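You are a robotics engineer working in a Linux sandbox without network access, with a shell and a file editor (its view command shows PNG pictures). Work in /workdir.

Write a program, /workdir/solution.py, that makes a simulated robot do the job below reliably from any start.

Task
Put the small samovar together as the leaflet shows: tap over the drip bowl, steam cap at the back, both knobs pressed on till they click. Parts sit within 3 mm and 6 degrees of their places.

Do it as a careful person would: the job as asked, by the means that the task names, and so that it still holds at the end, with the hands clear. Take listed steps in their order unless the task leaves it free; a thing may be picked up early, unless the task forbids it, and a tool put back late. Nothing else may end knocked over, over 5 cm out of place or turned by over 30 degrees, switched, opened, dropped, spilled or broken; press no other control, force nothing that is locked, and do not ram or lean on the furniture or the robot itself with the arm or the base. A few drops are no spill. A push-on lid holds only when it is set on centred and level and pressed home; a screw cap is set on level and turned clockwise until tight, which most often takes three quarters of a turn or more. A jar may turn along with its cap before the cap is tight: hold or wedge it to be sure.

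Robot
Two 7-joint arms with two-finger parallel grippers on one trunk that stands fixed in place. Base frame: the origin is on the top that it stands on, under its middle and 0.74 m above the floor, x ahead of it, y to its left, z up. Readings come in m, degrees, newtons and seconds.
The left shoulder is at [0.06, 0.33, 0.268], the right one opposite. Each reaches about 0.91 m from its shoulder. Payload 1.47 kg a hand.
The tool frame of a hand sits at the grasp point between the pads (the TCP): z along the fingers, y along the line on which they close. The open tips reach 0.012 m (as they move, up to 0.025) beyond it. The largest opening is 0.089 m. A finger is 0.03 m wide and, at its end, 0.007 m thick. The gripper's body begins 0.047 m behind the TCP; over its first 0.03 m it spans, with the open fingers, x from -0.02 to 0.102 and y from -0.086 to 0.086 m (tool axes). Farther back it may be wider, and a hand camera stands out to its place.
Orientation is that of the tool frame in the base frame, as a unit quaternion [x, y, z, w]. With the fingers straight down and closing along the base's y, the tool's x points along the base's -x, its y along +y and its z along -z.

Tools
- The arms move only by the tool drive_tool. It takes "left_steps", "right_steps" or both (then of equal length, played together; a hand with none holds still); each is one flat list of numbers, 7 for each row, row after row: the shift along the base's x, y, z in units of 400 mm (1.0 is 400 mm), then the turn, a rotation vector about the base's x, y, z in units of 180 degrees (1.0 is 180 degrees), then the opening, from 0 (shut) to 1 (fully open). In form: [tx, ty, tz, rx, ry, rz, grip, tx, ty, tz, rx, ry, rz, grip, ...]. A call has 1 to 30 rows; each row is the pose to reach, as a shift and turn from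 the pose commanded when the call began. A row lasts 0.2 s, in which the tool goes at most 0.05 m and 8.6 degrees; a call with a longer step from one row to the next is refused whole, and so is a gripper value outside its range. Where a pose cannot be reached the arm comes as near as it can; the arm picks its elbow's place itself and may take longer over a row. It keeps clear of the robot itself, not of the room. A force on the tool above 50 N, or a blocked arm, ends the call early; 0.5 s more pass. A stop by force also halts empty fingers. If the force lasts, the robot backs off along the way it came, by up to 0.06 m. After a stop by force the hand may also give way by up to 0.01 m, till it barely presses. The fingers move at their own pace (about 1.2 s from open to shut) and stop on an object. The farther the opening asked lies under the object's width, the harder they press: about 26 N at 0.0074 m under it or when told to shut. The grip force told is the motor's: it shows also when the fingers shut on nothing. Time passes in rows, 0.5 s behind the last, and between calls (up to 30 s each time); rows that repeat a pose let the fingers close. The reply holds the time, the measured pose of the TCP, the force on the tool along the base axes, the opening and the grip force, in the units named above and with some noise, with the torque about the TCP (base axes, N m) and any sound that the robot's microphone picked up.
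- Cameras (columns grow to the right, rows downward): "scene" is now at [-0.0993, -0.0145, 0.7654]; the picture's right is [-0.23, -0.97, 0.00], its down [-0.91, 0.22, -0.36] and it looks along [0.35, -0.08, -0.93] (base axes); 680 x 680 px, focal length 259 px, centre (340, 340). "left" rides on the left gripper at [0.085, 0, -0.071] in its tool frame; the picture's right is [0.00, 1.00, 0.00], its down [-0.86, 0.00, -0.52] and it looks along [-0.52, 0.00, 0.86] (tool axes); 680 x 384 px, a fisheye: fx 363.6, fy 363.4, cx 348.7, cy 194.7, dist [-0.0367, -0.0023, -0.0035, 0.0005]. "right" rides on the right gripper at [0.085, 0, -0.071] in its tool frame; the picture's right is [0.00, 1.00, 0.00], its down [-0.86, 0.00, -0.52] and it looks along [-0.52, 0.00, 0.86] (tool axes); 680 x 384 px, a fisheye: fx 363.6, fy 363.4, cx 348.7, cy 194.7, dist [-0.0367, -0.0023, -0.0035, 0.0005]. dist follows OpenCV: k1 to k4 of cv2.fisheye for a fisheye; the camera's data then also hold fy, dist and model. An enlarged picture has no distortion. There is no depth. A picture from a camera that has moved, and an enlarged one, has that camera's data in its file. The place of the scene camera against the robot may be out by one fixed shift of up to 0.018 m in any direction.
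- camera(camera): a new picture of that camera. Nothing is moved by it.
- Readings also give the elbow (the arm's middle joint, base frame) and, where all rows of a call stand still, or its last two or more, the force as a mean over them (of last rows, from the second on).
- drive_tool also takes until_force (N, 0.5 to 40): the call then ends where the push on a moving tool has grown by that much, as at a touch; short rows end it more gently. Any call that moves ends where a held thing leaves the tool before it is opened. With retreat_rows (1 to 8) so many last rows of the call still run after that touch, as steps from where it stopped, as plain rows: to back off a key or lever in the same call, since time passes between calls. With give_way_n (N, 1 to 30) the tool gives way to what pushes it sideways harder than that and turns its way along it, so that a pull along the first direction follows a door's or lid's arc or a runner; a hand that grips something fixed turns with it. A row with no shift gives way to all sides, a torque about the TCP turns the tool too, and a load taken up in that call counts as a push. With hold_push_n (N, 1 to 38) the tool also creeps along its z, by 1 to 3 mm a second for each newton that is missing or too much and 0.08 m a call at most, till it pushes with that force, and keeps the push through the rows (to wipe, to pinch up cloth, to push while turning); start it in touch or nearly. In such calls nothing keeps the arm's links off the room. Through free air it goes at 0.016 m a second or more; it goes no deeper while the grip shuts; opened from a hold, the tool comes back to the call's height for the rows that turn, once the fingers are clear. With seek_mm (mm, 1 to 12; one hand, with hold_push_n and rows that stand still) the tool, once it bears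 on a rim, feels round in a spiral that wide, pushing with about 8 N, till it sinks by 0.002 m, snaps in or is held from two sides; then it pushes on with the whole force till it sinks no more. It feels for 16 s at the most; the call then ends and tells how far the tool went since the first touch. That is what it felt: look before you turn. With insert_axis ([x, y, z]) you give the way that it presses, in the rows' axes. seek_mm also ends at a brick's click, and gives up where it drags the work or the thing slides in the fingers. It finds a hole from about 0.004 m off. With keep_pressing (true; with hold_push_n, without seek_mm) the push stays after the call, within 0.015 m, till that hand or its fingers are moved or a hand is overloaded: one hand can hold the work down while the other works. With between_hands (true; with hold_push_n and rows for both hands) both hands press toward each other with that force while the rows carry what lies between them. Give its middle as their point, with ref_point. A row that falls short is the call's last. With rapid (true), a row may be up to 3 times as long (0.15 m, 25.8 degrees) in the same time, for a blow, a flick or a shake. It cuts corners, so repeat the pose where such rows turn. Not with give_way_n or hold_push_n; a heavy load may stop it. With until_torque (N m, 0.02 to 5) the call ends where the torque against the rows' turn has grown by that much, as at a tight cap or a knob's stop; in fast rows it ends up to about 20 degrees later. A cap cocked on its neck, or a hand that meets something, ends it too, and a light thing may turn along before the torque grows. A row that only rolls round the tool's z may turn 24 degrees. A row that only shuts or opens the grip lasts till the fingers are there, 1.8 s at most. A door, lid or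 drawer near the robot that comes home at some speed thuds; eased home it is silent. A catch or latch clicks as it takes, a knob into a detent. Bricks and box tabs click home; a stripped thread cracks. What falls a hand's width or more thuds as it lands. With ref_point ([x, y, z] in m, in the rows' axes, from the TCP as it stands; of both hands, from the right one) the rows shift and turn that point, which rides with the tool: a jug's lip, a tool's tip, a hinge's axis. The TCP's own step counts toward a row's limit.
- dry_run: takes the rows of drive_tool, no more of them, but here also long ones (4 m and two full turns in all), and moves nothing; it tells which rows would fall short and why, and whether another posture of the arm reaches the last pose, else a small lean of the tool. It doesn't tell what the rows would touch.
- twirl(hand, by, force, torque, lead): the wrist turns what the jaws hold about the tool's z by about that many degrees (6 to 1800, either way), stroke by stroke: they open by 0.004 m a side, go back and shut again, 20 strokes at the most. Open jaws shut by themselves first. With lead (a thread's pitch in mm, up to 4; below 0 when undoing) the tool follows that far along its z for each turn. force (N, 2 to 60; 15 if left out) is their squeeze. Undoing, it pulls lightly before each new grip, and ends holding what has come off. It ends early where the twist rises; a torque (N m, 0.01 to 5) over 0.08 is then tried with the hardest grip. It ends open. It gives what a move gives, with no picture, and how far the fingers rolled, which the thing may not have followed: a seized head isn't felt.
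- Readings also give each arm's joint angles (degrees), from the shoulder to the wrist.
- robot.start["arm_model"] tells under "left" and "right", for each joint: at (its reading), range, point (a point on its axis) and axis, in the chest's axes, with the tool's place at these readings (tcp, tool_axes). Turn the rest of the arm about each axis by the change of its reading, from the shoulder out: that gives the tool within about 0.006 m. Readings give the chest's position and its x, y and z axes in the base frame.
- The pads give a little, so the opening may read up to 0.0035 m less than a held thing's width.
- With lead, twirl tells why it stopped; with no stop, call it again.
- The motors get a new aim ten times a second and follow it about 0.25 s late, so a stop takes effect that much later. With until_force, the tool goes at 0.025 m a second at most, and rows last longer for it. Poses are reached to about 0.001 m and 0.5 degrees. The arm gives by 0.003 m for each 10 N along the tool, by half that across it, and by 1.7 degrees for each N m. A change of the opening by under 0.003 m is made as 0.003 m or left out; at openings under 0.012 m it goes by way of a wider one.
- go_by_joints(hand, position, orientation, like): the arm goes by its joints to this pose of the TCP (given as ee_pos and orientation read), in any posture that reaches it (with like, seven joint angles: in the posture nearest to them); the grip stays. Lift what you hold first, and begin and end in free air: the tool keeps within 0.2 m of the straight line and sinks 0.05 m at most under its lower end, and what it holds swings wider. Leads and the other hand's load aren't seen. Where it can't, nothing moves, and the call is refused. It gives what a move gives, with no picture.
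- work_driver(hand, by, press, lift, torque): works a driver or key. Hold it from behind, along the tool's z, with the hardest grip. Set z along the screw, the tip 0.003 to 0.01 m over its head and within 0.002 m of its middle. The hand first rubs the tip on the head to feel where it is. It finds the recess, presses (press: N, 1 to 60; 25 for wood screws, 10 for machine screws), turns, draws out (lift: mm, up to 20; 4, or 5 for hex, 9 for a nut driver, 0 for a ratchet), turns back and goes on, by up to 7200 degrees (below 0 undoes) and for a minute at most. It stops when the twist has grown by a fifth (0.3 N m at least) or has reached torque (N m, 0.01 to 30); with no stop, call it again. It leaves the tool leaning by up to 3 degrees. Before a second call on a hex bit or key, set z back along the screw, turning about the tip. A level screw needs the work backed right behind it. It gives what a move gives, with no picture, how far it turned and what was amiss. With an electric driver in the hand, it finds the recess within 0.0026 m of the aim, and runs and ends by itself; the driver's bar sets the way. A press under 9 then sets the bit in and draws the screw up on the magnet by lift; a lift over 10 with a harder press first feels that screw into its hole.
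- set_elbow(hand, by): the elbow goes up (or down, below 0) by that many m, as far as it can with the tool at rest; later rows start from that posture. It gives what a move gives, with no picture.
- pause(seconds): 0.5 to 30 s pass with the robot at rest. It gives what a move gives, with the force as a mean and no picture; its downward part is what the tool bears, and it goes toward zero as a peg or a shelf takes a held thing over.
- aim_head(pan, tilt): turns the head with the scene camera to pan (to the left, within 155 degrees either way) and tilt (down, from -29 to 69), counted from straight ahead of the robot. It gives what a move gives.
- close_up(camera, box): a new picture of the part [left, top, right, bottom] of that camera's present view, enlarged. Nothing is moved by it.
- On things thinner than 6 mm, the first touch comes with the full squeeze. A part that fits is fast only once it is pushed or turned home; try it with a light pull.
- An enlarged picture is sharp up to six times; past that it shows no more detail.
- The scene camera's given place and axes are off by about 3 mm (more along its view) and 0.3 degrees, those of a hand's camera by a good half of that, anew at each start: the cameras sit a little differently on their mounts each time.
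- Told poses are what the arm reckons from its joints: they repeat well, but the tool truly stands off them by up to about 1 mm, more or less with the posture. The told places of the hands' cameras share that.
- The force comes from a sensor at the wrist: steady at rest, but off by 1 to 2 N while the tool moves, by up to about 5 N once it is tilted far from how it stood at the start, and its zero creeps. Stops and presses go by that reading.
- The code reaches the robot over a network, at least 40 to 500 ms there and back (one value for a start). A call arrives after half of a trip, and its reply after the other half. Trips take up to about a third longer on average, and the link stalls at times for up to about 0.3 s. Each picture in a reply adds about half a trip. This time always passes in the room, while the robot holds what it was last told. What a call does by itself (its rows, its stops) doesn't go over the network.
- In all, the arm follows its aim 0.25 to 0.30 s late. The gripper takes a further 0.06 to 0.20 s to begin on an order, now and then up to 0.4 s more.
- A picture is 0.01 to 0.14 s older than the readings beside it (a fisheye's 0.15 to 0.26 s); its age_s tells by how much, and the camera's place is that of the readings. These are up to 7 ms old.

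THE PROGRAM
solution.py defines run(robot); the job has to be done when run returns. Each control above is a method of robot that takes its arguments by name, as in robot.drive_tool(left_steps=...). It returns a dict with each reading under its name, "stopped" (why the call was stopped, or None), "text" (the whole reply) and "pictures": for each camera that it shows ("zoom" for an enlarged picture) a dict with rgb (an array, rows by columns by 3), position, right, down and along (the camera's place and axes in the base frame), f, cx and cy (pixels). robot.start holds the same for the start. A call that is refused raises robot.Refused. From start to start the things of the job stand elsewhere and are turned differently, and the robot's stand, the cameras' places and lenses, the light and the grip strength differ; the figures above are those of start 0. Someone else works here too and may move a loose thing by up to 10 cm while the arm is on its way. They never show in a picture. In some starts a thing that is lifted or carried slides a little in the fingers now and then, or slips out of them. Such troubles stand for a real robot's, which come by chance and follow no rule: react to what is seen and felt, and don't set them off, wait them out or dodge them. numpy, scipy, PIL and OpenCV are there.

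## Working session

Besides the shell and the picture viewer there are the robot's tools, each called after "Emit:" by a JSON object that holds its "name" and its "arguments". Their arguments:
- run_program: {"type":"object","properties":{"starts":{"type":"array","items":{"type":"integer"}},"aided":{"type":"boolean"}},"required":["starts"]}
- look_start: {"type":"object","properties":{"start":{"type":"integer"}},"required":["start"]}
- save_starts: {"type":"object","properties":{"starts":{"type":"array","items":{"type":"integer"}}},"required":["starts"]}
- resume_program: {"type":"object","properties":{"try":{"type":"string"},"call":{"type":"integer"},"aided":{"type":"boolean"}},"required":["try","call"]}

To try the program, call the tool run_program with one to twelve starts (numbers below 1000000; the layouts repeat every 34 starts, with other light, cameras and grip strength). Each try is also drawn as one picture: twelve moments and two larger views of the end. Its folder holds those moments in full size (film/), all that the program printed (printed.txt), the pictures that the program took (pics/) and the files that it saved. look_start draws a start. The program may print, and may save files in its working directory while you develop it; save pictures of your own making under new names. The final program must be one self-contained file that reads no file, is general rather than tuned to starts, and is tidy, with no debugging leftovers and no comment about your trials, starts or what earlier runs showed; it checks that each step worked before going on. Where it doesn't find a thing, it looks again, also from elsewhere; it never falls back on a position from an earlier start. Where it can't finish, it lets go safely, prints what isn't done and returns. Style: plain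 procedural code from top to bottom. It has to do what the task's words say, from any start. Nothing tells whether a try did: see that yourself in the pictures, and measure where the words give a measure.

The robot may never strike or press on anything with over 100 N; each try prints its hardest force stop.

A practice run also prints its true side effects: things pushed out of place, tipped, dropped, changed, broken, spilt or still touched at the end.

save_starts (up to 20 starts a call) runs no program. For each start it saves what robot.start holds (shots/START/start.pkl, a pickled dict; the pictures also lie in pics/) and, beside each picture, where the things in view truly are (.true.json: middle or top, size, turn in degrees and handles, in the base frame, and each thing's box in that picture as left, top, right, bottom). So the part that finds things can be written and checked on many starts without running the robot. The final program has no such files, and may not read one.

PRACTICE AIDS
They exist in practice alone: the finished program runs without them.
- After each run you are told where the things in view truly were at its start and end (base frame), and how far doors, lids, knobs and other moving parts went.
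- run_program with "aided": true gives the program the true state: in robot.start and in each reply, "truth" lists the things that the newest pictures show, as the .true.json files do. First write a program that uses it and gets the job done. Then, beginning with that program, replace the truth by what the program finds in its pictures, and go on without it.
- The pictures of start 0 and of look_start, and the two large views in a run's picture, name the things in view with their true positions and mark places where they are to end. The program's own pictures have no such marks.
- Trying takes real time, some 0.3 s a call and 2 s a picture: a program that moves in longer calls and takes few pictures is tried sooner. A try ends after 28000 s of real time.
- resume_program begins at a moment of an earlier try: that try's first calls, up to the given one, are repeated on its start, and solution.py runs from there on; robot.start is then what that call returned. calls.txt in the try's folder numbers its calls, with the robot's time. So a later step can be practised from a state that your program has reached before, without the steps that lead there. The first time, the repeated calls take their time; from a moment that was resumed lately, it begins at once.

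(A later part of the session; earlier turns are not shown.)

```bash
cd /workdir && cat src/a_geom.py src/b_shapes.py src/c_parts.py
```

```text
"""Puts the small samovar together as its leaflet shows.

Every part has a measured shape model. The models are fitted to the pictures of the hand
cameras, grasps and arm paths are planned against them, and each part is set in by touch.
Lengths are in metres and angles in degrees unless a name says otherwise. A pose is a 4 x 4
matrix. A part's own z is its axis, with z = 0 at its underside; the tap points along its -y.
"""
import numpy as np
import cv2
from scipy.spatial import ConvexHull, cKDTree
from scipy.spatial.transform import Rotation

MM = 0.001
UP = np.array([0.0, 0.0, 1.0])
HANDS = ('left', 'right')
RNG = np.random.default_rng(1)


# ---------------------------------------------------------------- geometry

def unit(v):
    v = np.asarray(v, float)
    return v / (np.linalg.norm(v, axis=-1, keepdims=True) + 1e-12)


def norm(v):
    return np.linalg.norm(v, axis=-1)


def rot(vector):
    """Rotation matrices of rotation vectors in radians."""
    return Rotation.from_rotvec(np.asarray(vector, float)).as_matrix()


def rotvec(matrix):
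    return Rotation.from_matrix(matrix).as_rotvec()


def about(axis, degrees):
    return rot(np.radians(np.asarray(degrees, float))[..., None] * np.asarray(axis, float))


def pose(place=(0, 0, 0), turn=np.eye(3)):
    place, turn = np.asarray(place, float), np.asarray(turn, float)
    out = np.zeros(np.broadcast_shapes(place.shape[:-1], turn.shape[:-2]) + (4, 4))
    out[..., :3, :3], out[..., :3, 3], out[..., 3, 3] = turn, place, 1
    return out


def inv(p):
    return np.linalg.inv(p)


def carry(p, points):
    """Points (n, 3) taken into the frame or frames p."""
    return np.asarray(points, float) @ np.swapaxes(p[..., :3, :3], -1, -2) + p[..., None, :3, 3]


def spot(p, point):
    return p[..., :3, :3] @ np.asarray(point, float) + p[..., :3, 3]


def shifted(p, by):
    return pose(p[..., :3, 3] + by, p[..., :3, :3])


def angle(a, b):
    return np.degrees(np.arccos(np.clip(np.sum(unit(a) * unit(b), -1), -1, 1)))


def turn_between(a, b):
    return np.degrees(norm(rotvec(a[..., :3, :3] @ np.swapaxes(b[..., :3, :3], -1, -2))))


def swing(a, b):
    """The smallest rotation that takes direction a to direction b."""
    a, b = unit(a), unit(b)
    return rot(unit(np.cross(a, b + [1e-7, 2e-7, 0])) * np.radians(angle(a, b))[..., None])


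def heading(p):
    return np.degrees(np.arctan2(p[1, 0] - p[0, 1], p[0, 0] + p[1, 1]))


def wrap(degrees, period=360):
    return (degrees + period / 2) % period - period / 2


def sphere_points(count):
    i = np.arange(count) + 0.5
    z, a = 1 - 2 * i / count, i * np.pi * (3 - 5 ** 0.5)
    return np.stack([np.sqrt(1 - z * z) * np.cos(a), np.sqrt(1 - z * z) * np.sin(a), z], 1)


def grid(*ranges):
    return np.stack(np.meshgrid(*ranges, indexing='ij'), -1).reshape(-1, len(ranges))
# ---------------------------------------------------------------- shapes (given in mm)

BRASS, COPPER, BLACK, OTHER, BOARD, PAPER = range(6)


def lathe(stuff, profile, at=(0, 0, 0), axis=UP):
    """A turned piece; its (radius, height) outline runs out along the bottom and then up.

    stuff is given once, or for each stretch of the outline.
    """
    return dict(stuff=np.broadcast_to(stuff, len(profile) - 1), profile=np.array(profile) * MM,
                frame=pose(np.array(at) * MM, swing(UP, axis)))


def rod(stuff, a, b, radius):
    d = np.subtract(b, a)
    return lathe(stuff, [(0, 0), (radius, 0), (radius, norm(d)), (0, norm(d))], a, d)


def block(stuff, corners):
    """A convex piece."""
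    return dict(stuff=stuff, corners=np.array(corners, float) * MM)


def box(stuff, xs, ys, zs):
    return block(stuff, grid(xs, ys, zs))


def disc_points(radius, y, heights):
    return [(radius * np.cos(a), y + radius * np.sin(a), z) for z in heights
            for a in np.linspace(0, 2 * np.pi, 36, endpoint=False)]


def plate(half, round_off, top, length, ys):
    """Corners of a finger's plate, which ends top short of the tip."""
    return [(s * x, y, -z) for s in (-1, 1) for y in ys
            for x, z in ((half, length), (half, top + round_off), (half - round_off, top))]


def lathe_edges(piece, step):
    """Rows of point, tangent and the two face normals along a turned piece's rims."""
    profile, frame = piece['profile'], piece['frame']
    side = unit(np.diff(profile, axis=0))[:, ::-1] * [1, -1]
    closed = np.allclose(profile[0], profile[-1])
    rows = []
    for i in range(0 if closed else 1, len(profile) - 1):
        r, z = profile[i]
        a = np.linspace(0, 2 * np.pi, max(16, int(2 * np.pi * r / step)), endpoint=False)
        out = np.stack([np.cos(a), np.sin(a), 0 * a], 1)
        normals = [out * n[0] + UP * n[1] for n in (side[i - 1], side[i])]
        rows.append(np.stack([out * r + UP * z, np.cross(UP, out)] + normals, 1))
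    rows = np.concatenate(rows) @ frame[:3, :3].T
    rows[:, 0] += frame[:3, 3]
    return rows


def block_edges(hull, step):
    rows = []
    for i, near in enumerate(hull.neighbors):
        for j in near[near > i]:
            normals = hull.equations[[i, j], :3]
            if angle(*normals) > 1:
                a, b = hull.points[np.intersect1d(hull.simplices[i], hull.simplices[j])]
                count = max(1, round(norm(b - a) / step))
                rows += [[a + (b - a) * (k + 0.5) / count, unit(b - a), *normals]
                         for k in range(count)]
    return np.array(rows)


def piece_skin(piece, step):
    """Points that cover a piece's surface about one step apart."""
    points = []
    if 'profile' in piece:
        for p, q in zip(piece['profile'], piece['profile'][1:]):
            for r, z in np.linspace(p, q, int(norm(q - p) / step) + 2):
                a = np.linspace(0, 2 * np.pi, int(2 * np.pi * r / step) + 2)[1:]
                points.append(np.stack([r * np.cos(a), r * np.sin(a), z + 0 * a], 1))
        return carry(piece['frame'], np.concatenate(points))
    for a, b, c in piece['corners'][ConvexHull(piece['corners']).simplices]:
        w = grid(*[np.linspace(0, 1, int(norm(d) / step * 1.5) + 2) for d in (b - a, c - a)])
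        points.append(a + w[w.sum(1) < 1.001] @ [b - a, c - a])
    return np.concatenate(points)


def make_shape(pieces, step=1.0, skin_step=2.5):
    """Everything that fitting and planning need of a thing made of pieces."""
    cones, blocks, edges = [], [], []
    for piece in pieces:
        if 'profile' in piece:
            frame, profile = piece['frame'], piece['profile']
            for (r0, z0), (r1, z1), stuff in zip(profile, profile[1:], piece['stuff']):
                rise = z1 - z0 if abs(z1 - z0) > 2e-5 else 2e-5
                cones.append([*spot(frame, [0, 0, z0]), *frame[:3, 2], r0, r1 - r0, rise, stuff])
            edges.append(lathe_edges(piece, step * MM))
        else:
            hull = ConvexHull(piece['corners'])
            blocks.append((np.unique(hull.equations.round(7), axis=0), piece['stuff']))
            edges.append(block_edges(hull, step * MM))
    skin = np.concatenate([piece_skin(piece, skin_step * MM) for piece in pieces])
    skin = skin[np.unique(np.round(skin / (0.6 * skin_step * MM)), axis=0, return_index=True)[1]]
    middle = np.array([0, 0, (skin[:, 2].min() + skin[:, 2].max()) / 2])
    radius = norm(skin - middle).max()
    cells = np.unique(np.floor((skin - middle) / (radius / 3.5)), axis=0, return_inverse=True)[1].ravel()
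    groups = [skin[cells == k] for k in range(cells.max() + 1)]
    balls = np.array([[*g.mean(0), norm(g - g.mean(0)).max()] for g in groups])
    return dict(pieces=pieces, cones=np.array(cones).reshape(-1, 10), blocks=blocks,
                edges=np.concatenate(edges), step=step * MM, skin=skin, middle=middle,
                hull=skin[ConvexHull(skin).vertices], radius=radius, balls=balls)


def cast(shape, start, way):
    """How far rays go till they meet a shape (inf if never), and what stuff they meet."""
    start, way = np.broadcast_arrays(start, way)
    far, stuff = np.full(len(start), np.inf), np.full(len(start), OTHER)
    cones = shape['cones']
    if len(cones):
        base, axis, (r0, flare, rise) = cones[:, :3], cones[:, 3:6], cones[:, 6:9].T
        z, dz = start @ axis.T - np.sum(base * axis, 1), way @ axis.T
        pp = np.sum(start ** 2, 1)[:, None] - 2 * start @ base.T + np.sum(base ** 2, 1)
        pw = np.sum(start * way, 1)[:, None] - way @ base.T
        r, dr = r0 + flare / rise * z, flare / rise * dz
        a, b, c = 1 - dz * dz - dr * dr + 1e-12, pw - z * dz - r * dr, pp - z * z - r * r
        root = b * b - a * c
        for sign in (-1, 1):
            t = (sign * np.sqrt(np.abs(root)) - b) / a
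            share = (z + t * dz) / rise
            t = np.where((root > 0) & (t > 0) & (share >= 0) & (share <= 1), t, np.inf)
            stuff = np.where(t.min(1) < far, cones[t.argmin(1), 9].astype(int), stuff)
            far = np.minimum(far, t.min(1))
    for planes, kind in shape['blocks']:
        slope = way @ planes[:, :3].T + 1e-12
        t = -(start @ planes[:, :3].T + planes[:, 3]) / slope
        enter = np.maximum(np.where(slope < 0, t, -np.inf).max(1), 0)
        hit = (enter < np.where(slope > 0, t, np.inf).min(1)) & (enter < far)
        far, stuff = np.where(hit, enter, far), np.where(hit, kind, stuff)
    return far, stuff


def outline(shape, eye):
    """Points and tangents of the edges of a shape that show from the eye, in its own frame."""
    point, tangent, n1, n2 = shape['edges'].transpose(1, 0, 2)
    face1, face2 = (np.sum(n * (eye - point), 1) > 0 for n in (n1, n2))
    keep = (face1 != face2) | (face1 & (np.sum(n1 * n2, 1) < 0.75))
    rows = [np.stack([point, tangent, unit(n1 + n2)], 1)[keep]]
    for *frame, r0, flare, rise, _ in shape['cones']:
        base, axis = np.array(frame[:3]), np.array(frame[3:])
        height = (eye - base) @ axis
        out = eye - base - height * axis
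        cos = (r0 + flare / rise * height) / (norm(out) + 1e-9)
        if abs(cos) < 1 and rise > 0.3 * shape['step']:
            count = max(1, round(np.hypot(flare, rise) / shape['step']))
            share = (np.arange(count)[:, None] + 0.5) / count
            for sign in (-1, 1):
                way = unit(out) * cos + sign * np.cross(axis, unit(out)) * np.sqrt(1 - cos * cos)
                line = way * flare + axis * rise
                rows.append(np.stack(np.broadcast_arrays(
                    base + way * r0 + share * line, unit(line), unit(way * rise - axis * flare)), 1))
    point, tangent, normal = np.concatenate(rows).transpose(1, 0, 2)
    free = np.isinf(cast(shape, point + 0.15 * MM * normal, unit(eye - point))[0])
    return point[free], tangent[free]
TAP, BOWL_AT, STUD = 84, 96, 43
KEYED = {'foot': 360, 'tank': 360, 'cover': 360, 'plug': 180}
PIECES = {
    'foot': [
        block(BRASS, disc_points(70.6, 0, (1.6, 7.6)) + disc_points(32.6, -BOWL_AT, (1.6, 7.6))),
        lathe(BRASS, [(51, 7.6), (49.8, 7.6), (49.8, 11.6), (31.2, 18.3), (31.2, 52.5), (33, 60),
                      (26.9, 60), (26.9, 34.3), (0, 34.3)]),
        lathe(BRASS, [(23, 7.6), (21.4, 7.6), (21.4, 11), (18.6, 11), (18.6, 7.6), (17, 7.6)],
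              (0, -BOWL_AT, 0))],
    'grate': [
        lathe(BLACK, [(0, 0), (24.7, 0), (24.7, 4.85), (3.9, 4.85), (3.9, 20), (7.4, 21.85),
                      (7.4, 31.6), (6.85, 33.5), (0, 33.5)])],
    'bowl': [
        lathe(COPPER, [(0, 0), (17.7, 0), (17.5, 7), (25.6, 15.2), (27.8, 29.2), (26.6, 30.2),
                       (24, 17), (15.4, 3.5), (0, 3.5)])],
    'tank': [
        lathe([BRASS] * 9 + [OTHER] * 3 + [COPPER] * 3,
              [(17, 0), (24.5, 0), (26, 1.5), (26, 11), (36, 11), (52.3, 31.2), (57.9, 55), (58.1, 83),
               (55, 112), (50.75, 112), (53, 65), (49, 32.2), (19.45, 32.2), (19.45, 160),
               (17.5, 160), (17, 0)]),
        lathe(BRASS, [(0, 23), (3.9, 23), (9.1, 32), (10, 54.1), (6.05, 54.1), (6.05, 33), (0, 33)],
              (0, -TAP, 0)),
        rod(BRASS, (0, -56, 38.2), (0, -75, 38.2), 5),
        rod(BRASS, (0, -93, 37), (0, -101, 34.5), 3.35),
        rod(BRASS, (0, -101, 34.5), (0, -101.9, 16.3), 3.35)]
    + [rod(OTHER, (s * 75.95, -14, 97.1), (s * 75.95, 14, 97.1), 5.55) for s in (-1, 1)]
    + [rod(BRASS, (s * a, y, p), (s * b, y, q), 2.2) for s in (-1, 1) for y in (-16, 16)
       for a, p, b, q in ((57, 81, 73.4, 86), (73.4, 86, 75.5, 100))],
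    'plug': [
        lathe(BRASS, [(0, 0), (3.8, 0), (4.9, 1.5), (4.9, 20.5), (7.9, 20.5), (7.9, 23.45), (4, 26),
                      (0, 26)]),
        block(BRASS, [(s * x, y, z) for s in (-1, 1) for y in (-2.27, 2.27)
                      for x, z in ((3.8, 24.7), (13.4, 37.6), (9.9, 47.9), (0, 54))])],
    'cover': [
        lathe(BRASS, [(21.1, 0), (48.5, 0), (50, 1.5), (50, 6.2), (56.9, 6.2), (56.9, 9.25),
                      (29.7, 9.25), (27, 13), (27, 28.3), (21.1, 28.3), (21.1, 0)]),
        lathe(COPPER, [(4.9, 9), (4.9, 20), (3.75, 21.25), (0, 21.25)], (0, STUD, 0))]
    + [lathe(BRASS, [(2.95, 9), (2.95, 19.2), (1.9, 20.25), (0, 20.25)], (s * STUD, 0, 0))
       for s in (-1, 1)],
    'cap': [
        lathe(COPPER, [(0, 12), (5.3, 12), (5.3, 1), (6.25, 0), (8.9, 0), (8.9, 15.6), (2.9, 20),
                       (3.5, 22.7), (3, 23.7), (0, 23.7)])],
    'knob': [
        lathe(BLACK, [(0, 11), (3.2, 11), (3.2, 0.8), (4, 0), (6.95, 0), (7.4, 9.9), (9.55, 13.55),
                      (9, 22.4), (5, 24.8), (0, 25)])],
    'crown': [
        lathe(BRASS, [(20.8, 0), (26, 0), (24.7, 13.2), (26.5, 30.2), (29.55, 39.8), (26.95, 39.8),
                      (23.45, 28), (21.7, 12.8), (20.8, 12.8), (20.8, 0)])],
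    'damper': [
        lathe([COPPER] * 7 + [BLACK] * 5,
              [(0, 0), (14.5, 0), (15.6, 1), (15.6, 8.1), (19.85, 8.1), (19.85, 10.1), (3.95, 15.1),
               (3.95, 23.7), (5.3, 23.7), (8.85, 26.9), (8.85, 37.85), (7.15, 39.9), (0, 39.9)])],
    'tank board': [
        box(BOARD, (-130, 130), (-150, 150), (0, 9)),
        lathe(BOARD, [(35, 9), (35, 22), (28, 22), (28, 9)], (0, 65, 0))],
    'parts board': [
        box(BOARD, (-130, 130), (-150, 150), (0, 9)),
        lathe(BOARD, [(13, 9), (13, 30), (6, 30), (6, 9)], (90, 100, 0))],
    'leaflet': [
        block(PAPER, [(x, y + d, z) for x in (-210, 210) for d in (0, 4)
                      for y, z in ((-96.5, 0), (28, 265))]),
        box(PAPER, (-210, 210), (-94, 96.5), (0, 3))],
    'finger': [
        block(OTHER, plate(14.6, 1.9, 1.1, 38, (0, 1.8))),
        block(OTHER, plate(15.95, 2.15, 0.5, 40, (1.8, 6.9))),
        box(OTHER, (-8.1, 8.1), (6.9, 13.7), (-40, -11.9))],
}
EDGE_STEP = {'foot': 3.0, 'tank': 2.5, 'cover': 2.0, 'bowl': 1.5, 'crown': 1.5, 'grate': 1.2,
             'tank board': 4.0, 'parts board': 4.0, 'leaflet': 7.0}
SHAPES = {kind: make_shape(pieces, EDGE_STEP.get(kind, 0.8), 7.0 if kind == 'leaflet' else 2.5)
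          for kind, pieces in PIECES.items()}
```

```bash
cd /workdir && cat src/d_fit.py src/e_find.py
```

```text
# ---------------------------------------------------------------- pictures and edge fitting

def make_view(picture, mend=np.eye(4), hides=(), balls=np.zeros((0, 4))):
    """A picture with its camera's pose, moved by mend, and the things and balls in its way."""
    axes = Rotation.from_matrix(np.array([picture[k] for k in ('right', 'down', 'along')]).T)
    view = dict(picture, camera=mend @ pose(picture['position'], axes.as_matrix()))
    view['image'] = cv2.GaussianBlur(picture['rgb'].astype(np.float32), (0, 0), 0.9)
    view.update(hides=list(hides), balls=balls)
    return view


def project(view, points):
    p = (np.asarray(points, float) - view['camera'][:3, 3]) @ view['camera'][:3, :3]
    if view.get('model') == 'fisheye':
        r = np.hypot(p[..., 0], p[..., 1]) + 1e-12
        t = np.minimum(np.arctan2(r, p[..., 2]), 1.5)
        scale = t * np.polyval([*view['dist'][::-1], 1], t * t) / r
    else:
        scale = 1 / np.maximum(p[..., 2], 1e-3)
    focal = np.array([view['f'], view.get('fy', view['f'])])
    return p[..., :2] * scale[..., None] * focal + [view['cx'] - 0.5, view['cy'] - 0.5]


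def rays(view, pixels):
    focal = np.array([view['f'], view.get('fy', view['f'])])
    p = (np.asarray(pixels, float) - [view['cx'] - 0.5, view['cy'] - 0.5]) / focal
    r = t = norm(p)[..., None] + 1e-12
    if view.get('model') == 'fisheye':
        for _ in range(6):
            t = r / np.polyval([*view['dist'][::-1], 1], t * t)
    else:
        t = np.arctan(r)
    return np.concatenate([p / r * np.sin(t), np.cos(t)], -1) @ view['camera'][:3, :3].T


def inside(view, pixels, margin=2):
    size = np.array(view['rgb'].shape[1::-1])
    return np.all((pixels >= margin) & (pixels <= size - 1 - margin), -1)


def sample(image, pixels):
    pixels = np.asarray(pixels, np.float32)
    return cv2.remap(image, pixels[..., 0], pixels[..., 1], cv2.INTER_LINEAR,
                     borderMode=cv2.BORDER_REPLICATE)


def hidden(points, eye, things):
    """Which points lie behind one of the things, given as (shape, pose), seen from the eye."""
    out = np.zeros(len(points), bool)
    for shape, p in things:
        local, local_eye = carry(inv(p), points), spot(inv(p), eye)
        way = unit(local - local_eye)
        near = np.flatnonzero(norm(np.cross(shape['middle'] - local_eye, way)) < shape['radius'])
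        if len(near):
            out[near] |= cast(shape, local_eye, way[near])[0] < norm(local[near] - local_eye) - MM
    return out


def unseen(view, points, things=()):
    """Which points the robot or one of the things hides in a view."""
    eye, balls = view['camera'][:3, 3], view['balls']
    along = unit(points - eye) @ (balls[:, :3] - eye).T
    behind = (norm(balls[:, :3] - eye) ** 2 - along ** 2 < balls[:, 3] ** 2) & (along > 0)
    behind &= along < norm(points - eye)[:, None]
    return behind.any(1) | hidden(points, eye, view['hides'] + list(things))


def edge_matches(view, things, pivot, reach, hides):
    """For the edges of things: how they move with a change of pose, and the picture's edges near."""
    eye, rows = view['camera'][:3, 3], []
    for k, (shape, p) in enumerate(things):
        point, tangent = outline(shape, spot(inv(p), eye))
        point, tangent = carry(p, point), tangent @ p[:3, :3].T
        blocked = unseen(view, point, list(hides) + things[:k] + things[k + 1:])
        rows.append(np.stack([point, tangent], 1)[~blocked])
    point, tangent = np.concatenate(rows).transpose(1, 0, 2)
    pixel = project(view, point)
    keep = inside(view, pixel) & (norm(np.cross(tangent, unit(point - eye))) > 0.25)
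    if keep.sum() < 8:
        return None
    point, tangent, pixel = point[keep], tangent[keep], pixel[keep]
    slope = np.stack([project(view, point + d * 1e-5) - pixel for d in np.eye(3)], 2) / 1e-5
    along = unit(np.einsum('nij,nj->ni', slope, tangent))
    across = along[:, ::-1] * [1, -1]
    gain = np.einsum('ni,nij->nj', across, slope)
    per_metre = np.median(norm(gain))
    half = int(max(6, reach * per_metre + 2))
    line = pixel[:, None] + np.arange(-half, half + 1)[:, None] * across[:, None]
    strip = sum(sample(view['image'], line + d * along[:, None]) for d in (-2, 0, 2)) / 3
    change = norm(strip[:, 2:] - strip[:, :-2])
    left, mid, right = change[:, :-2], change[:, 1:-1], change[:, 2:]
    peak = mid / (strip[:, 2:-2].mean(2) + 16) * ((mid > left) & (mid >= right))
    peak *= inside(view, line[:, 2:-2], 1)
    where = np.arange(2 - half, half - 1) + np.clip(
        0.5 * (right - left) / (np.abs(2 * mid - left - right) + 1e-9), -0.5, 0.5)
    best = np.argsort(-peak, 1)[:, :5]
    peak, where = np.take_along_axis(peak, best, 1), np.take_along_axis(where, best, 1)
    weight = peak ** 3 / (peak ** 3 + 0.07 ** 3) * (0.7 + 0.3 * np.minimum(peak / 0.4, 1))
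    way = gain / per_metre
    return (np.hstack([way, np.cross(point - pivot, way)]), where / per_metre, weight,
            np.full(len(way), max(0.8 / per_metre, 0.12 * MM)))


def fit(things, views, reach, spread, hides=(), pivot=None, rounds=3, starts=12):
    """Moves things, given as (shape, pose), as one body till their edges lie on the pictures'.

    reach is how far an edge may be off. spread (6) is how far the body may be off along and
    about the base's axes, or rows of such ways. Returns the move and the share of the edges
    that were found.
    """
    shape, first = things[0]
    pivot = spot(first, shape['middle']) if pivot is None else pivot
    ways = np.diag(spread) if np.ndim(spread) == 1 else np.asarray(spread)
    ways = ways * [1, 1, 1, np.pi / 180, np.pi / 180, np.pi / 180]
    total, move, found = np.zeros(len(ways)), np.eye(4), 0.0
    for _ in range(rounds):
        now = [(s, move @ p) for s, p in things]
        matches = [edge_matches(v, now, spot(move, pivot), reach, hides) for v in views]
        if not any(matches):
            return move, 0.0
        slope, offset, weight, blur = map(np.concatenate, zip(*filter(None, matches)))
        slope = slope @ ways.T
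        pairs = (slope[:, :, None] * slope[:, None]).reshape(len(slope), -1)
        steps = RNG.normal(size=(starts, len(ways))) * np.linspace(0, 1, starts)[:, None] ** 0.5
        steps *= np.minimum(1.5, 0.4 * reach / np.sqrt(np.mean(slope ** 2, 0) + 1e-14))
        for width in reach * np.geomspace(0.35, 0.08, 10):
            sigma = np.maximum(width, blur)
            miss = offset - (steps @ slope.T)[..., None]
            w = weight * np.exp(-0.5 * (miss / sigma[:, None]) ** 2)
            trust = 0.15 / (w.sum(2) + 0.25) / sigma ** 2
            lhs = ((trust * w.sum(2)) @ pairs).reshape(starts, len(ways), -1) + np.eye(len(ways))
            rhs = (trust * np.sum(w * miss, 2)) @ slope - total - steps
            steps = steps + 1.4 * np.linalg.solve(lhs, rhs[..., None])[..., 0]
        miss = (offset - (steps @ slope.T)[..., None]) / np.maximum(2 * blur, width)[:, None]
        hits = np.minimum((weight * np.exp(-0.5 * miss ** 2)).max(2) / 0.7, 1)
        best = np.argmax(0.3 * hits.sum(1) - 0.5 * norm(total + steps) ** 2)
        total, found = total + steps[best], hits[best].mean()
        twist = total @ ways
        move = pose(pivot + twist[:3], rot(twist[3:])) @ pose(-pivot)
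        reach = max(0.5 * reach, 0.8 * MM)
    return move, found
# ---------------------------------------------------------------- finding things by their colour

COARSE = 4


def ramp(values, middle, width):
    return np.clip((values - middle) / width + 0.5, 0, 1)


def tones(view):
    """Redness, blueness and brightness of each pixel, as logarithms."""
    red, green, blue = np.log(view['image'] + 10).transpose(2, 0, 1)
    return np.dstack([red - green, blue - green, green])


def wood_tone(views):
    """The table's colour as one camera sees it."""
    points = grid(np.arange(0.12, 0.45, 0.01), np.arange(-0.35, 0.35, 0.01), [0])
    seen = []
    for view in views:
        pixels = project(view, points)
        seen.append(sample(tones(view), pixels[None])[0, inside(view, pixels) & ~unseen(view, points)])
    return np.median(np.vstack(seen), 0)


def paint(view, wood):
    """Gives a view maps of how much its pixels look like each stuff and which the robot hides."""
    tone = tones(view) - wood.astype(np.float32)
    woody = norm(tone[..., :2]) < 0.07
    red, blue, light = tone.transpose(2, 0, 1)
    light = light - (np.median(light[woody]) if woody.mean() > 0.02 else 0)
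    copper = ramp(red + 0.3 * blue, 0.16, 0.1)
    brass = np.maximum(ramp(-blue - 1.3 * red, 0.13, 0.1), ramp(light, 0.3, 0.1) * ramp(-red, 0.12, 0.08))
    black = ramp(2 * np.maximum(blue, 0) - light, 0.85, 0.4) * (1 - copper) * (1 - brass)
    paper = ramp(blue, 0.14, 0.08) * ramp(light, -0.2, 0.2)
    other = np.max([brass, copper, black, paper], 0)
    board = ramp(0.6 * blue - red + 0.15 * light, 0.02, 0.25)
    maps = [np.maximum(m, 0.35 * other) for m in (brass, copper, black)] + [other, board, paper]
    view['stuff'] = [m.astype(np.float32) for m in maps]
    rows, columns = (np.arange(0, n + COARSE, COARSE) for n in red.shape)
    view['rays'] = rays(view, np.dstack(np.meshgrid(columns, rows)))
    view['robot'] = unseen(view, view['camera'][:3, 3] + 3 * view['rays'].reshape(-1, 3))
    return view


def free_map(view, things):
    """A coarse map of the pixels that show neither the robot nor one of the things."""
    eye = view['camera'][:3, 3]
    taken = view['robot'] | hidden(eye + 3 * view['rays'].reshape(-1, 3), eye, things)
    free = ~taken.reshape(view['rays'].shape[:2])
    return cv2.erode(free.astype(np.float32), cv2.getStructuringElement(cv2.MORPH_CROSS, (3, 3)))


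def look_up(view, free, points, stuffs):
    """For an image of points: how well a view shows them, and that times their likeness to stuffs."""
    pixels = project(view, points)
    weight = sample(free, pixels / COARSE) * inside(view, pixels)
    return [weight] + [weight * sample(view['stuff'][stuff], pixels) for stuff in stuffs]


def stuffs_of(shape):
    return sorted({int(s) for piece in shape['pieces'] for s in np.atleast_1d(piece['stuff'])})


def plan_points(middle, half, cell, height):
    steps = np.arange(-half, half + 1) * cell
    return (grid(steps, steps, [height]) + [*middle[:2], 0]).reshape(len(steps), len(steps), 3)


def likely_places(shape, views, frees, middle, reach, count):
    """Places within reach of middle where a patch of a shape's size and colour lies on the table."""
    cell, stuffs = max(shape['radius'] / 7, 3 * MM), stuffs_of(shape)
    points = plan_points(middle, int((reach + 2 * shape['radius']) / cell), cell,
                         middle[2] + shape['middle'][2] + 3 * MM)
    weight = own = 0
    for view, free in zip(views, frees):
        maps = look_up(view, free, points, stuffs)
        weight, own = weight + maps[0], own + np.max(maps[1:], 0)
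    near, wide = (cv2.GaussianBlur(own, (0, 0), size) / (cv2.GaussianBlur(weight, (0, 0), size) + 0.3)
                  for size in np.array([0.4, 1.1]) * shape['radius'] / cell)
    score = (near - wide) * (1.2 - wide)
    peaks = (score >= cv2.dilate(score, np.ones((7, 7)))) & (score > 0.01)
    peaks &= norm(points[..., :2] - middle[:2]) < reach
    peaks &= (points[..., 0] > -0.1) & (points[..., 0] < 0.8)
    return points[peaks][np.argsort(-score[peaks])[:count]]


def match(shape, poses, views, frees, shifts=7, lifts=(0,)):
    """Compares a shape's silhouettes at poses with the views, each at its best small shift.

    Returns the shifted poses and how well they agree, from 0 to 1.
    """
    cell, half, stuffs = shape['radius'] / 12, 22, stuffs_of(shape)
    middle, side = spot(poses, shape['middle']).mean(0), 2 * half + 1
    shared = joint = area = 0
    for view, free in zip(views, frees):
        eye = view['camera'][:3, 3]
        maps = np.array([look_up(view, free, plan_points(middle, half + shifts, cell, middle[2] + lift),
                                 stuffs + [OTHER]) for lift in lifts])
        if angle(eye - middle, UP) > 62 or maps[0, 0].mean() < 0.05:
            continue
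        windows = np.lib.stride_tricks.sliding_window_view(maps, (side, side), (2, 3))
        windows = windows.transpose(1, 0, 2, 3, 4, 5).reshape(len(stuffs) + 2, -1, side * side)
        way = unit(plan_points(middle, half, cell, middle[2]).reshape(-1, 3) - eye)
        labels = np.full((len(poses), side * side), -1)
        for label, p in zip(labels, poses):
            near = norm(np.cross(spot(p, shape['middle']) - eye, way)) < shape['radius']
            far, stuff = cast(shape, spot(inv(p), eye), way[near] @ p[:3, :3])
            label[near] = np.where(np.isinf(far), -1, stuff)
        body = (labels >= 0).astype(np.float32)
        halo = np.array([cv2.dilate(b.reshape(side, side), np.ones((7, 7))).ravel() for b in body]) - body
        shared = shared + sum((labels == s).astype(np.float32) @ w.T for s, w in zip(stuffs, windows[1:]))
        joint = joint + body @ windows[0].T + halo @ windows[-1].T
        area = np.maximum(area, body.sum(1, keepdims=True))
    if np.ndim(shared) == 0:
        return poses, np.zeros(len(poses))
    score = shared / (joint + (0.5 if len(views) > 3 else 0.15) * area + 1)
    steps = np.arange(-shifts, shifts + 1) * cell
    return shifted(poses, grid(lifts, steps, steps)[score.argmax(1)][:, [1, 2, 0]]), score.max(1)


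def solids(things):
    return [(SHAPES[thing['kind']], thing['pose']) for thing in things]


def tall(things):
    return [thing for thing in things if 'board' not in thing['kind']]


def find_flat(kinds, views, others):
    """One of kinds, boards or the leaflet's stand, found by the step in colour round its base."""
    shape, cell, hides = SHAPES[kinds[0]], 5 * MM, solids(tall(others))
    points = plan_points([0.3, 0], 190, cell, 5 * MM)
    weight = own = 0
    for view in views:
        maps = look_up(view, free_map(view, hides), points, stuffs_of(shape) + [OTHER])
        plain = 1 - maps[2] if 'board' in kinds[0] else 1
        weight, own = weight + maps[0] * plain, own + maps[1] * plain
    size, local = shape['hull'].max(0)[:2], plan_points([0, 0], 55, cell, 0)
    apart = (points[..., 0] > 0.1) & (points[..., 0] < 0.8)
    for other in others:
        apart &= norm(points - other['pose'][:3, 3]) > (0.2 if 'board' in other['kind'] else 0)
    tries = []
    for yaw in range(-135, -44, 3) if kinds == ['leaflet'] else range(0, 180, 3):
        flat, score = (local @ about(UP, yaw))[..., :2], 0
        for axis, sign in grid((0, 1), (-1, 1)):
            out = sign * flat[..., axis] - size[axis]
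            within, means, seen = np.abs(flat[..., 1 - axis]) < size[1 - axis], [], 1
            for band in (np.abs(out + 2 * cell) < 2 * cell, np.abs(out - 2 * cell) < 2 * cell):
                kernel = (band & within) / np.float32(np.sum(band & within))
                total = cv2.filter2D(weight, -1, kernel)
                means.append(cv2.filter2D(own, -1, kernel) / (total + 1e-3))
                seen = np.minimum(seen, total / 0.5)
            score = score + np.clip(means[0] - means[1], -0.1, 0.35) * seen
        best = np.unravel_index(np.argmax(score * apart), apart.shape)
        tries.append((score[best], pose(points[best] * [1, 1, 0], about(UP, yaw))))
    guess, fits = max(tries, key=lambda t: t[0])[1], []
    for kind in kinds:
        for p in guess @ pose(turn=about(UP, [0] if kind == 'leaflet' else [0, 180])):
            move, found = fit([(SHAPES[kind], p)], views, 15 * MM, [10 * MM, 10 * MM, 0, 0, 0, 3],
                              hides, rounds=4)
            fits.append(dict(kind=kind, pose=move @ p, sure=found))
    return max(fits, key=lambda f: f['sure'])


def resting(shape, place, turns):
    """Poses of a shape turned in these ways and lying at the height of place, its middle over it."""
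    low = ((shape['hull'] - shape['middle']) @ turns[:, 2].T).min(0)
    return pose(place - low[:, None] * UP, turns) @ pose(-shape['middle'])


def ways_to_lie(kind, count, most_tilt):
    axes = np.vstack([UP, -UP, sphere_points(count)])
    turns = swing(UP, axes[angle(axes, UP) <= most_tilt])
    spins = about(UP, {'foot': range(0, 360, 10), 'tank': range(0, 360, 20),
                       'plug': range(0, 180, 45)}.get(kind, [0]))
    return (turns[:, None] @ spins).reshape(-1, 3, 3)


def free_ways(kind, p, shift, tilt, spin):
    """Rows of the ways in which a part at p may be off; a round one has no turn about its axis."""
    ways = np.zeros((6, 6))
    ways[:3, :3] = np.eye(3) * shift
    ways[3:, 3:] = p[:3, :3].T * [[tilt], [tilt], [spin if kind in KEYED else 0]]
    return ways


def best_spin(kind, p, views, hides):
    """Turns a keyed part about its axis to where its edges and colours fit best."""
    tries = []
    for spin in range(0, KEYED[kind], 15):
        q = p @ pose(turn=about(UP, spin))
        move, found = fit([(SHAPES[kind], q)], views, 4 * MM, free_ways(kind, q, 0.3 * MM, 0.3, 7),
                          hides, rounds=2, starts=5)
        if kind == 'cover':
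            vent = spot(move @ q, [0, STUD * MM, 0.017])[None, None]
            found += 0.2 * np.mean([sample(v['stuff'][COPPER], project(v, vent)) for v in views])
        tries.append((found, move @ q))
    return max(tries, key=lambda t: t[0])[1]


def identify(kind, views, others, middle, reach, fine=False):
    """Looks for a part that lies within reach of middle. Returns its pose and how sure that is."""
    shape, hides = SHAPES[kind], solids(tall(others))
    frees = [free_map(view, hides) for view in views]
    best = np.eye(4), 0
    for most_tilt in {'foot': [1], 'tank': [1, 180]}.get(kind, [180]):
        turns, tries = ways_to_lie(kind, 120 if fine and kind != 'tank' else 50, most_tilt), []
        for place in likely_places(shape, views, frees, middle, reach, 4):
            poses = resting(shape, np.r_[place[:2], middle[2]], turns)
            tries += zip(*match(shape, poses, views, frees, lifts=(0, 4.5 * MM, 9 * MM)))
        tries.sort(key=lambda t: -t[1])
        for p, likeness in tries[:8 if fine else 4]:
            if likeness > 0.8 * tries[0][1]:
                ways = free_ways(kind, p, shape['radius'] / 15 + MM, 8 if most_tilt > 1 else 2, 12)
                move, found = fit([(shape, p)], views, shape['radius'] / 8 + MM, ways, hides, rounds=4)
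                likeness = match(shape, (move @ p)[None], views, frees, 0)[1][0]
                best = max(best, (move @ p, np.sqrt(likeness * found)), key=lambda b: b[1])
        if best[1] > 0.65:
            break
    if kind in ('cover', 'plug') and best[1] > 0:
        return best_spin(kind, best[0], views, hides), best[1]
    return best
```

```bash
cd /workdir && cat build.py dev/ed.py dev/why.py dev/off.py dev/sum.py dev/x_dbg.py dev/dry.py; ls runs | tail -30; ls shots
```

```text
import glob,sys,re
def source(): return '\n\n'.join(open(f).read().rstrip('\n')+'\n' for f in sorted(glob.glob('/workdir/src/*.py')))
if __name__=='__main__':
    s=source()
    if len(sys.argv)==1: s=''.join(l for l in s.splitlines(True) if not l.rstrip().endswith('#dbg'))
    for extra in sys.argv[1:]: s+='\n\n'+open(extra).read()
    compile(s,'solution.py','exec'); open('/workdir/solution.py','w').write(s)
import re
def sub(path,a,b):
    path='/workdir/src/'+path; s=open(path).read(); assert s.count(a)==1,(path,a,s.count(a)); open(path,'w').write(s.replace(a,b))
def func(path,name,new):
    path='/workdir/src/'+path; s=open(path).read(); i=s.index('def '+name+'('); m=re.search(r'\n\n\n(?=\S)',s[i:]); j=i+m.start() if m else len(s)
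    open(path,'w').write(s[:i]+new.strip('\n')+(s[j:] if m else '\n') if new else s[:i]+s[j:].lstrip('\n'))
from off import *
def prep(run,kind,nth=0):
    things=setup([r for r in RUNS if r.endswith('start'+run)][0]); k=1
    get=lambda kind:[t for t in things if t['kind']==kind and not(kind=='knob' and t['placed'])][0]
    for kd in('grate','bowl','tank','plug','cover','cap','knob','knob','crown','damper'):
        t=get(kd); par,at,depth=SE[kd]; at=np.array(at)*MM
        if kd=='knob': at=at*[k,1,1]; k=-k
        t.update(parent=get(par),seat=at,depth=depth*MM); t['set down']=0
        if kd==kind:
            if nth==0: return t
            nth-=1
        t['pose']=seat_pose(t); t['placed']=True
if __name__=='__main__':
  for a in sys.argv[1:]:
    run,kind=a.split(':'); t=prep(run,kind); p=t['pose']; print('==',a,p[:3,3],p[:3,2],'low',carry(p,SHAPES[kind]['hull'])[:,2].min())
    near=sorted([(room_of([o]).query(middle_of(t))[0],o['kind']) for o in others_than(t)])[:4]; print([(round(d*1000),k) for d,k in near])
    for name,aim in (('seat',seat_aim(t)),('table',table_aim(t,{'cap':(0,10,20),'tank':(0,),'plug':(0,),'knob':(0,8)}.get(kind,(0,20,40,60)))),('lying',table_aim(t,(95,110,125),True))):
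        G=free_grasps(t,aim,HANDS); room=room_of(others_than(t))
        print(name,len(aim['frames']),'grasps',len(G),[(float(round(g["cost"],1)),round(angle((p@g['grasp'])[:3,2],-UP)),[float(round(reach_cost(h,(p@g["grasp"])[None])[0],1)) for h in HANDS],len(free_ends(g,aim,room)[0])) for g in G[:1]+G[5::len(G)//4+1]],desc(t,plan_move(t,aim)))
from data import *
R=pickle.load(open('/workdir/dev/refs.pkl','rb'))
class Fake:
    class Refused(Exception): pass
def setup(run):
    r=Fake(); n=int(run.split('start')[1]); r.start=pickle.load(open(f'/workdir/shots/{n}/start.pkl','rb')); begin(r); STATE['reply']=dict(r.start)
    if not os.path.exists('/workdir/dev/truths.pkl'): pickle.dump({k:load(k)[2] for k in RUNS},open('/workdir/dev/truths.pkl','wb'))
    T=pickle.load(open('/workdir/dev/truths.pkl','rb'))[run]
    things=[{'kind':o['kind'],'pose':o['pose'].copy(),'placed':False,'at seat':False} for o in R[run]]
    for t in T:
        k=t['name'].replace('samovar ','')
        if k in('leaflet','tank board','parts board'): things.append(dict(kind=k,pose=pose([*t['centre'][:2],0],about(UP,t['yaw'])),placed=False))
    STATE['things']=things; room=room_of(things)
    for h,side in(('right',-1),('left',1)):
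        j=PARKED; STATE['reply'][h+'_joint angles']=j; stand_by(h)
    return things
SE={'grate':('foot',(0,0,34.3),26),'bowl':('foot',(0,-96,7.6),4),'tank':('foot',(0,0,49),19),'plug':('tank',(0,-84,33.6),21),'cover':('tank',(0,0,105.8),55),'cap':('cover',(0,43,9.25),12),'knob':('cover',(43,0,9.25),11),'crown':('cover',(0,0,28.3),26),'damper':('tank',(0,0,152),8)}
def desc(t,pl):
    if not pl: return 'NONE'
    a=t['pose']@pl['grasp']; b=pl['end']; g=b@inv(pl['grasp'])
    return f"{pl['hand'][0]}{pl['cost']:.1f} {angle(a[:3,2],-UP):.0f}>{angle(b[:3,2],-UP):.0f}"+('' if pl['aim']['seat'] else f" T{angle(g[:3,2],UP):.0f}")
if __name__=='__main__':
  for run in RUNS[int(sys.argv[1])::2]:
    things=setup(run); line=run[4:]; k=1; t00=time.time()
    get=lambda kind:[t for t in things if t['kind']==kind and not(kind=='knob' and t['placed'])][0]
    for kind in('grate','bowl','tank','plug','cover','cap','knob','knob','crown','damper'):
        t=get(kind); par,at,depth=SE[kind]; at=np.array(at)*MM
        if kind=='knob': at=at*[k,1,1]; k=-k
        t.update(parent=get(par),seat=at,depth=depth*MM); t['set down']=0; line+=f" |{kind[:3]}({angle(t['pose'][:3,2],UP):.0f})"
        for i in range(4):
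            pl=choose_plan(t); line+=' '+desc(t,pl)
            if not pl or pl['aim']['seat']: break
            g=pl['end']@inv(pl['grasp']); ax=g[:3,2]; t['set down']+=1
            turn=np.eye(3) if ax[2]>.3 else swing(UP,unit(ax*[1,1,0])-.05*UP)
            t['pose']=resting(SHAPES[kind],g[:3,3],turn[None])[0]; t['pose'][2,3]+=floor_levels(g[None,:3,3])[0]
        t['pose']=seat_pose(t); t['placed']=True
    print(line,f't{time.time()-t00:.0f}',flush=True)
import sys,glob,re
for d in sorted(glob.glob(f'/workdir/runs/{sys.argv[1]}_start*'),key=lambda s:int(s.split('start')[1])):
    try: L=open(d+'/log.txt').read().split('\n')
    except: print(d,'no log'); continue
    out=[]
    for l in L:
        w=l.split()
        if len(w)<2 or not w[0].isdigit(): continue
        if w[1]=='plan': out.append(f"{w[2][:3]}{'' if w[5]=='True' else '>T'}:{w[3][0]}{float(w[4]):.0f}")
        elif w[1]=='TROUBLE': out.append(f"[{w[0]} {' '.join(w[2:])[:60]}]")
        elif w[1]=='seat' and (float(w[4])>1.8 or abs(float(w[5]))>2.1 or float(w[6])>2.5 or float(w[3])<.6): out.append(f"(seat {' '.join(w[3:])})")
        elif w[1]=='SOUND': out.append('*'+w[2]+'*')
        elif w[1]=='REFUSED': out.append('R')
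        elif w[1]=='STOP': out.append(f"<{w[0]} {' '.join(w[2:])[:70]}>")
        elif w[1]=='search': out.append(f'?{w[2]}{w[3]}={w[4]}')
        elif w[1]=='inspect' and w[2]=='failed': out.append(f'miss({w[3]} {w[5]})')
        elif w[1]=='path' and w[3]=='None': out.append('nopath')
    print(d.split('/')[-1],L[-2].split()[0] if L[-2].split() else '',' '.join(out)[:int(sys.argv[2]) if len(sys.argv)>2 else 900])
import time,pickle
_T0=time.time(); _N=[0]
def _f(x):
    if isinstance(x,np.ndarray) and x.shape==(4,4): return f"[{x[0,3]:.4f} {x[1,3]:.4f} {x[2,3]:.4f} t{angle(x[:3,2],UP):.1f} y{heading(x):.1f}]"
    if isinstance(x,np.ndarray): return '['+' '.join(f'{v:.2f}' if abs(v)<20 else f'{v:.0f}' for v in x.ravel())+']'
    if isinstance(x,(float,np.floating)): return f'{x:.2f}'
    return str(x)
def log(*a):
    with open('log.txt','a') as f: f.write(f"{STATE['reply']['clock']:.0f} "+' '.join(_f(x) for x in a)+'\n')
def show(views,things,name):
    for view in views:
        scale=480/max(view['rgb'].shape[:2])
        im=(255*(view['rgb'][:,:,::-1]/255.)**.75).astype(np.uint8); im=cv2.resize(im,None,fx=scale,fy=scale,interpolation=cv2.INTER_AREA)
        eye=view['camera'][:3,3]
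        for k,(s,p) in enumerate(things):
            P=carry(p,outline(s,spot(inv(p),eye))[0]); P=P[~hidden(P,eye,view['hides']+things[:k]+things[k+1:])]
            for u in (project(view,P)+0.5)*scale-0.5:
                x,y=int(round(u[0])),int(round(u[1]))
                if 0<=x<im.shape[1] and 0<=y<im.shape[0]: im[y,x:x+2]=(0,255,0) if k==0 else (255,80,0)
        _N[0]+=1; cv2.putText(im,f"{_N[0]} {name} {STATE['reply']['clock']:.0f}",(3,14),0,0.5,(255,0,255),1); cv2.imwrite(f"v{_N[0]:03d}_{name.replace(' ','_')}.jpg",im)
from gaps import *
import re
D=pickle.load(open('../runs/031_start10/dry.pkl','rb')); col=np.array([0.06,-0.33,0]); last=None
for hand,way,lean,yaw,rows,rep in D:
    t=rep['text']; m=re.search(r'row 3: ([^;]*); short by ([\d.]+) m and ([\d.]+)',t)
    if (hand,way,lean)!=last: print(); print(hand[0],way,lean,end=': '); last=(hand,way,lean)
    if not m or 'row 2' in t or 'row 1' in t: print(f'[{yaw} x]',end=' '); continue
    d=0.02+float(m[2]); T=pose(col+d*about(UP,way)[:,0]+0.02*UP,rows[2][:3,:3]); hb=hand_balls(OPEN); B=place_balls(T,hb)
    g=np.array([ball_gap(b[None],column_balls('right')) for b in B]); k=g.argmin()
    print(f"[{yaw} d{d*1000:.0f} g{g[k]*1000:.0f} z{B[k,2]*1000:.0f}{'' if 'body' in m[1] else '?'}]",end=' ')
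024_start7
025_start0
025_start1
025_start10
025_start11
025_start12
025_start2
025_start3
025_start4
025_start5
025_start6
025_start8
025_start9
026_start2
027_start5
028_start0
029_start18
030_start10
030_start13
030_start14
030_start17
030_start18
030_start2
030_start3
030_start4
030_start5
030_start6
030_start7
030_start8
031_start10
0
1
10
11
12
13
14
15
16
17
18
19
2
3
4
5
6
7
8
9
```

```bash
cd /workdir && grep -h "STOP" runs/0[23]*/log.txt | sed 's/^[0-9]* *//' | cut -c1-200 | sed 's/[0-9.]\+/N/g' | sort | uniq -c | sort -rn | head -20; grep -h "view = look_at_held" -n src/*.py
```

```text
     10 STOP N
      9 STOP  N
      4 STOP  as far as the arm can: row N (row N: the arm would meet the robot's body; short by N m and N degrees)
      2 STOP ed as far as the arm can: row N (row N: the arm would meet the robot's body; short by N m and N degrees)
      2 STOP d as far as the arm can: row N (row N: the arm would meet the robot's body; short by N m and N degrees)
      1 STOP s far as the arm can: row N (row N: the arm would meet the robot's body; short by N m and N degrees)
      1 STOP orce: N
      1 STOP e: N
      1 STOP ce: N
      1 STOP ar as the arm can: row N (row N: the arm would meet the robot's body; short by N m and N degrees)
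      1 STOP _force: N
      1 STOP : N
      1 STOP  as far as the arm can: row N (row N: the arm would meet the other arm; short by N m and N degrees)
106:    view = look_at_held(hand)
125:        view = look_at_held(hand, round_about(goal[:3, 3], SHAPES[thing['kind']]['radius'] + 0.015))
227:        view = look_at_held(hand)
```

```bash
cd /workdir && grep -rh -o "[^.]*left the tool[^.]*\." runs/*/calls.txt runs/*/log.txt runs/*/printed.txt 2>/dev/null | cut -c1-250 | sort | uniq -c | sort -rn | head; grep -h "STOP" runs/030*/log.txt | cut -c1-160 | head; grep -n -B3 -A6 "slipped" runs/030_start3/log.txt | cut -c1-160 | head -40
```

```text
560   STOP d as far as the arm can: row 5 (row 5: the arm would meet the robot's body; short by 0.012 m and 0.0 degrees)
607   STOP ce: 0.0
657   STOP  as far as the arm can: row 12 (row 12: the arm would meet the robot's body; short by 0.011 m and 5.0 degrees)
704   STOP orce: 0.1
755   STOP  as far as the arm can: row 12 (row 12: the arm would meet the robot's body; short by 0.003 m and 1.0 degrees)
789   STOP ed as far as the arm can: row 8 (row 8: the arm would meet the robot's body; short by 0.006 m and 5.0 degrees)
832   STOP _force: 0.1
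881   STOP d as far as the arm can: row 18 (row 18: the arm would meet the robot's body; short by 0.01 m and 2.0 degrees)
921   STOP  as far as the arm can: row 12 (row 12: the arm would meet the robot's body; short by 0.015 m and 1.0 degrees)
972   STOP e: 0.1
17-149 at grasp [-0.38 0.07 0.56] 0.19
18-151 gripped 14.80 14.80 [0.50 -0.20 -0.10]
19-153 path right 4 [15.00 -20 4.00 154 2.00 46 89]
20:159 TROUBLE the grate slipped out
21-165 path right 4 [34 -10.00 -4.00 150 -1.00 40 -120]
22-174 inspect failed grate 2 0
23-200 search grate 0 0.91 [0.3701 -0.1178 -0.0024 t0.4 y-0.0]
24-214 inspect grate 2 0.90 0.89 [0.3699 -0.1178 0.0008 t0.1 y0.0]
25-214 plan grate right 0.41 True 0.09 0.26 [0.37 -0.22 0.08] None
26-223 before grasp 0.93 [-0.18 0.05 -0.07]
--
75-489 flue 40.00 [0.60 -0.90 -0.60]
76-489 path right 4 [80 -73 -48 158 -45 89 -135]
77-491   SOUND thud
78:493 TROUBLE the plug slipped out
79-518 inspect failed plug 2 0
80-542 search plug 0 0.85 [0.0923 -0.5248 0.0098 t98.3 y31.2]
81-560 inspect plug 2 0.85 0.83 [0.0933 -0.5253 0.0130 t101.5 y-161.7]
82-560 plan plug right 7.16 False 4.30 2.50 [0.26 0.01 0.05] None
83-579 before grasp 0.84 [-0.43 0.13 -0.10]
84-584 at grasp [0.05 0.16 0.23] 0.34
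```

```bash
cd /workdir && grep -rh "left the" runs/*/log.txt runs/*/printed.txt runs/*/calls.txt 2>/dev/null | cut -c1-220 | head -5; grep -h -A3 "left the" runs/030*/log.txt | cut -c1-200 | head -20; ls runs/030_start3 | head; head -c 600 runs/030_start3/calls.txt
```

```text
444 TROUBLE the right arm was stopped: stopped (right hand): the held thing left the tool; the commanded pose is now the measured one
the right arm was stopped: stopped (right hand): the held thing left the tool; the commanded pose is now the measured one
444 TROUBLE the right arm was stopped: stopped (right hand): the held thing left the tool; the commanded pose is now the measured one
446 plan cover right 0.40 True 0.11 0.25 [0.23 0.16 0.19] None
446 path right 4 [68 8.00 3.00 101 -1.00 71 -127]
449 TROUBLE the cover slipped out
calls.txt
film
film.png
log.txt
pics
printed.txt
solution.py
v001_inspect_foot.jpg
v002_inspect_foot.jpg
v003_inspect_grate.jpg
1 1.5 s go_by_joints
2 3.1 s go_by_joints
3 4.7 s go_by_joints
4 5.7 s drive_tool
5 7.1 s go_by_joints
6 9.6 s go_by_joints
7 11.4 s go_by_joints
8 13.1 s go_by_joints
9 15.6 s go_by_joints
10 16.6 s drive_tool
11 18.7 s go_by_joints
12 20.6 s go_by_joints
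13 22.4 s go_by_joints
14 23.4 s drive_tool
15 25.6 s drive_tool
16 25.8 s close_up
17 28.4 s drive_tool
18 28.7 s camera
19 30.5 s go_by_joints
20 32.1 s go_by_joints
21 33.1 s drive_tool
22 33.3 s camera
23 35.3 s go_by_joints
24 36.3 s drive_tool
25 36.5 s camera
26 38.2 s go_by_joints
27 39.2 s drive_tool
28 39.4 s camera
29 41.4 s go_by
```

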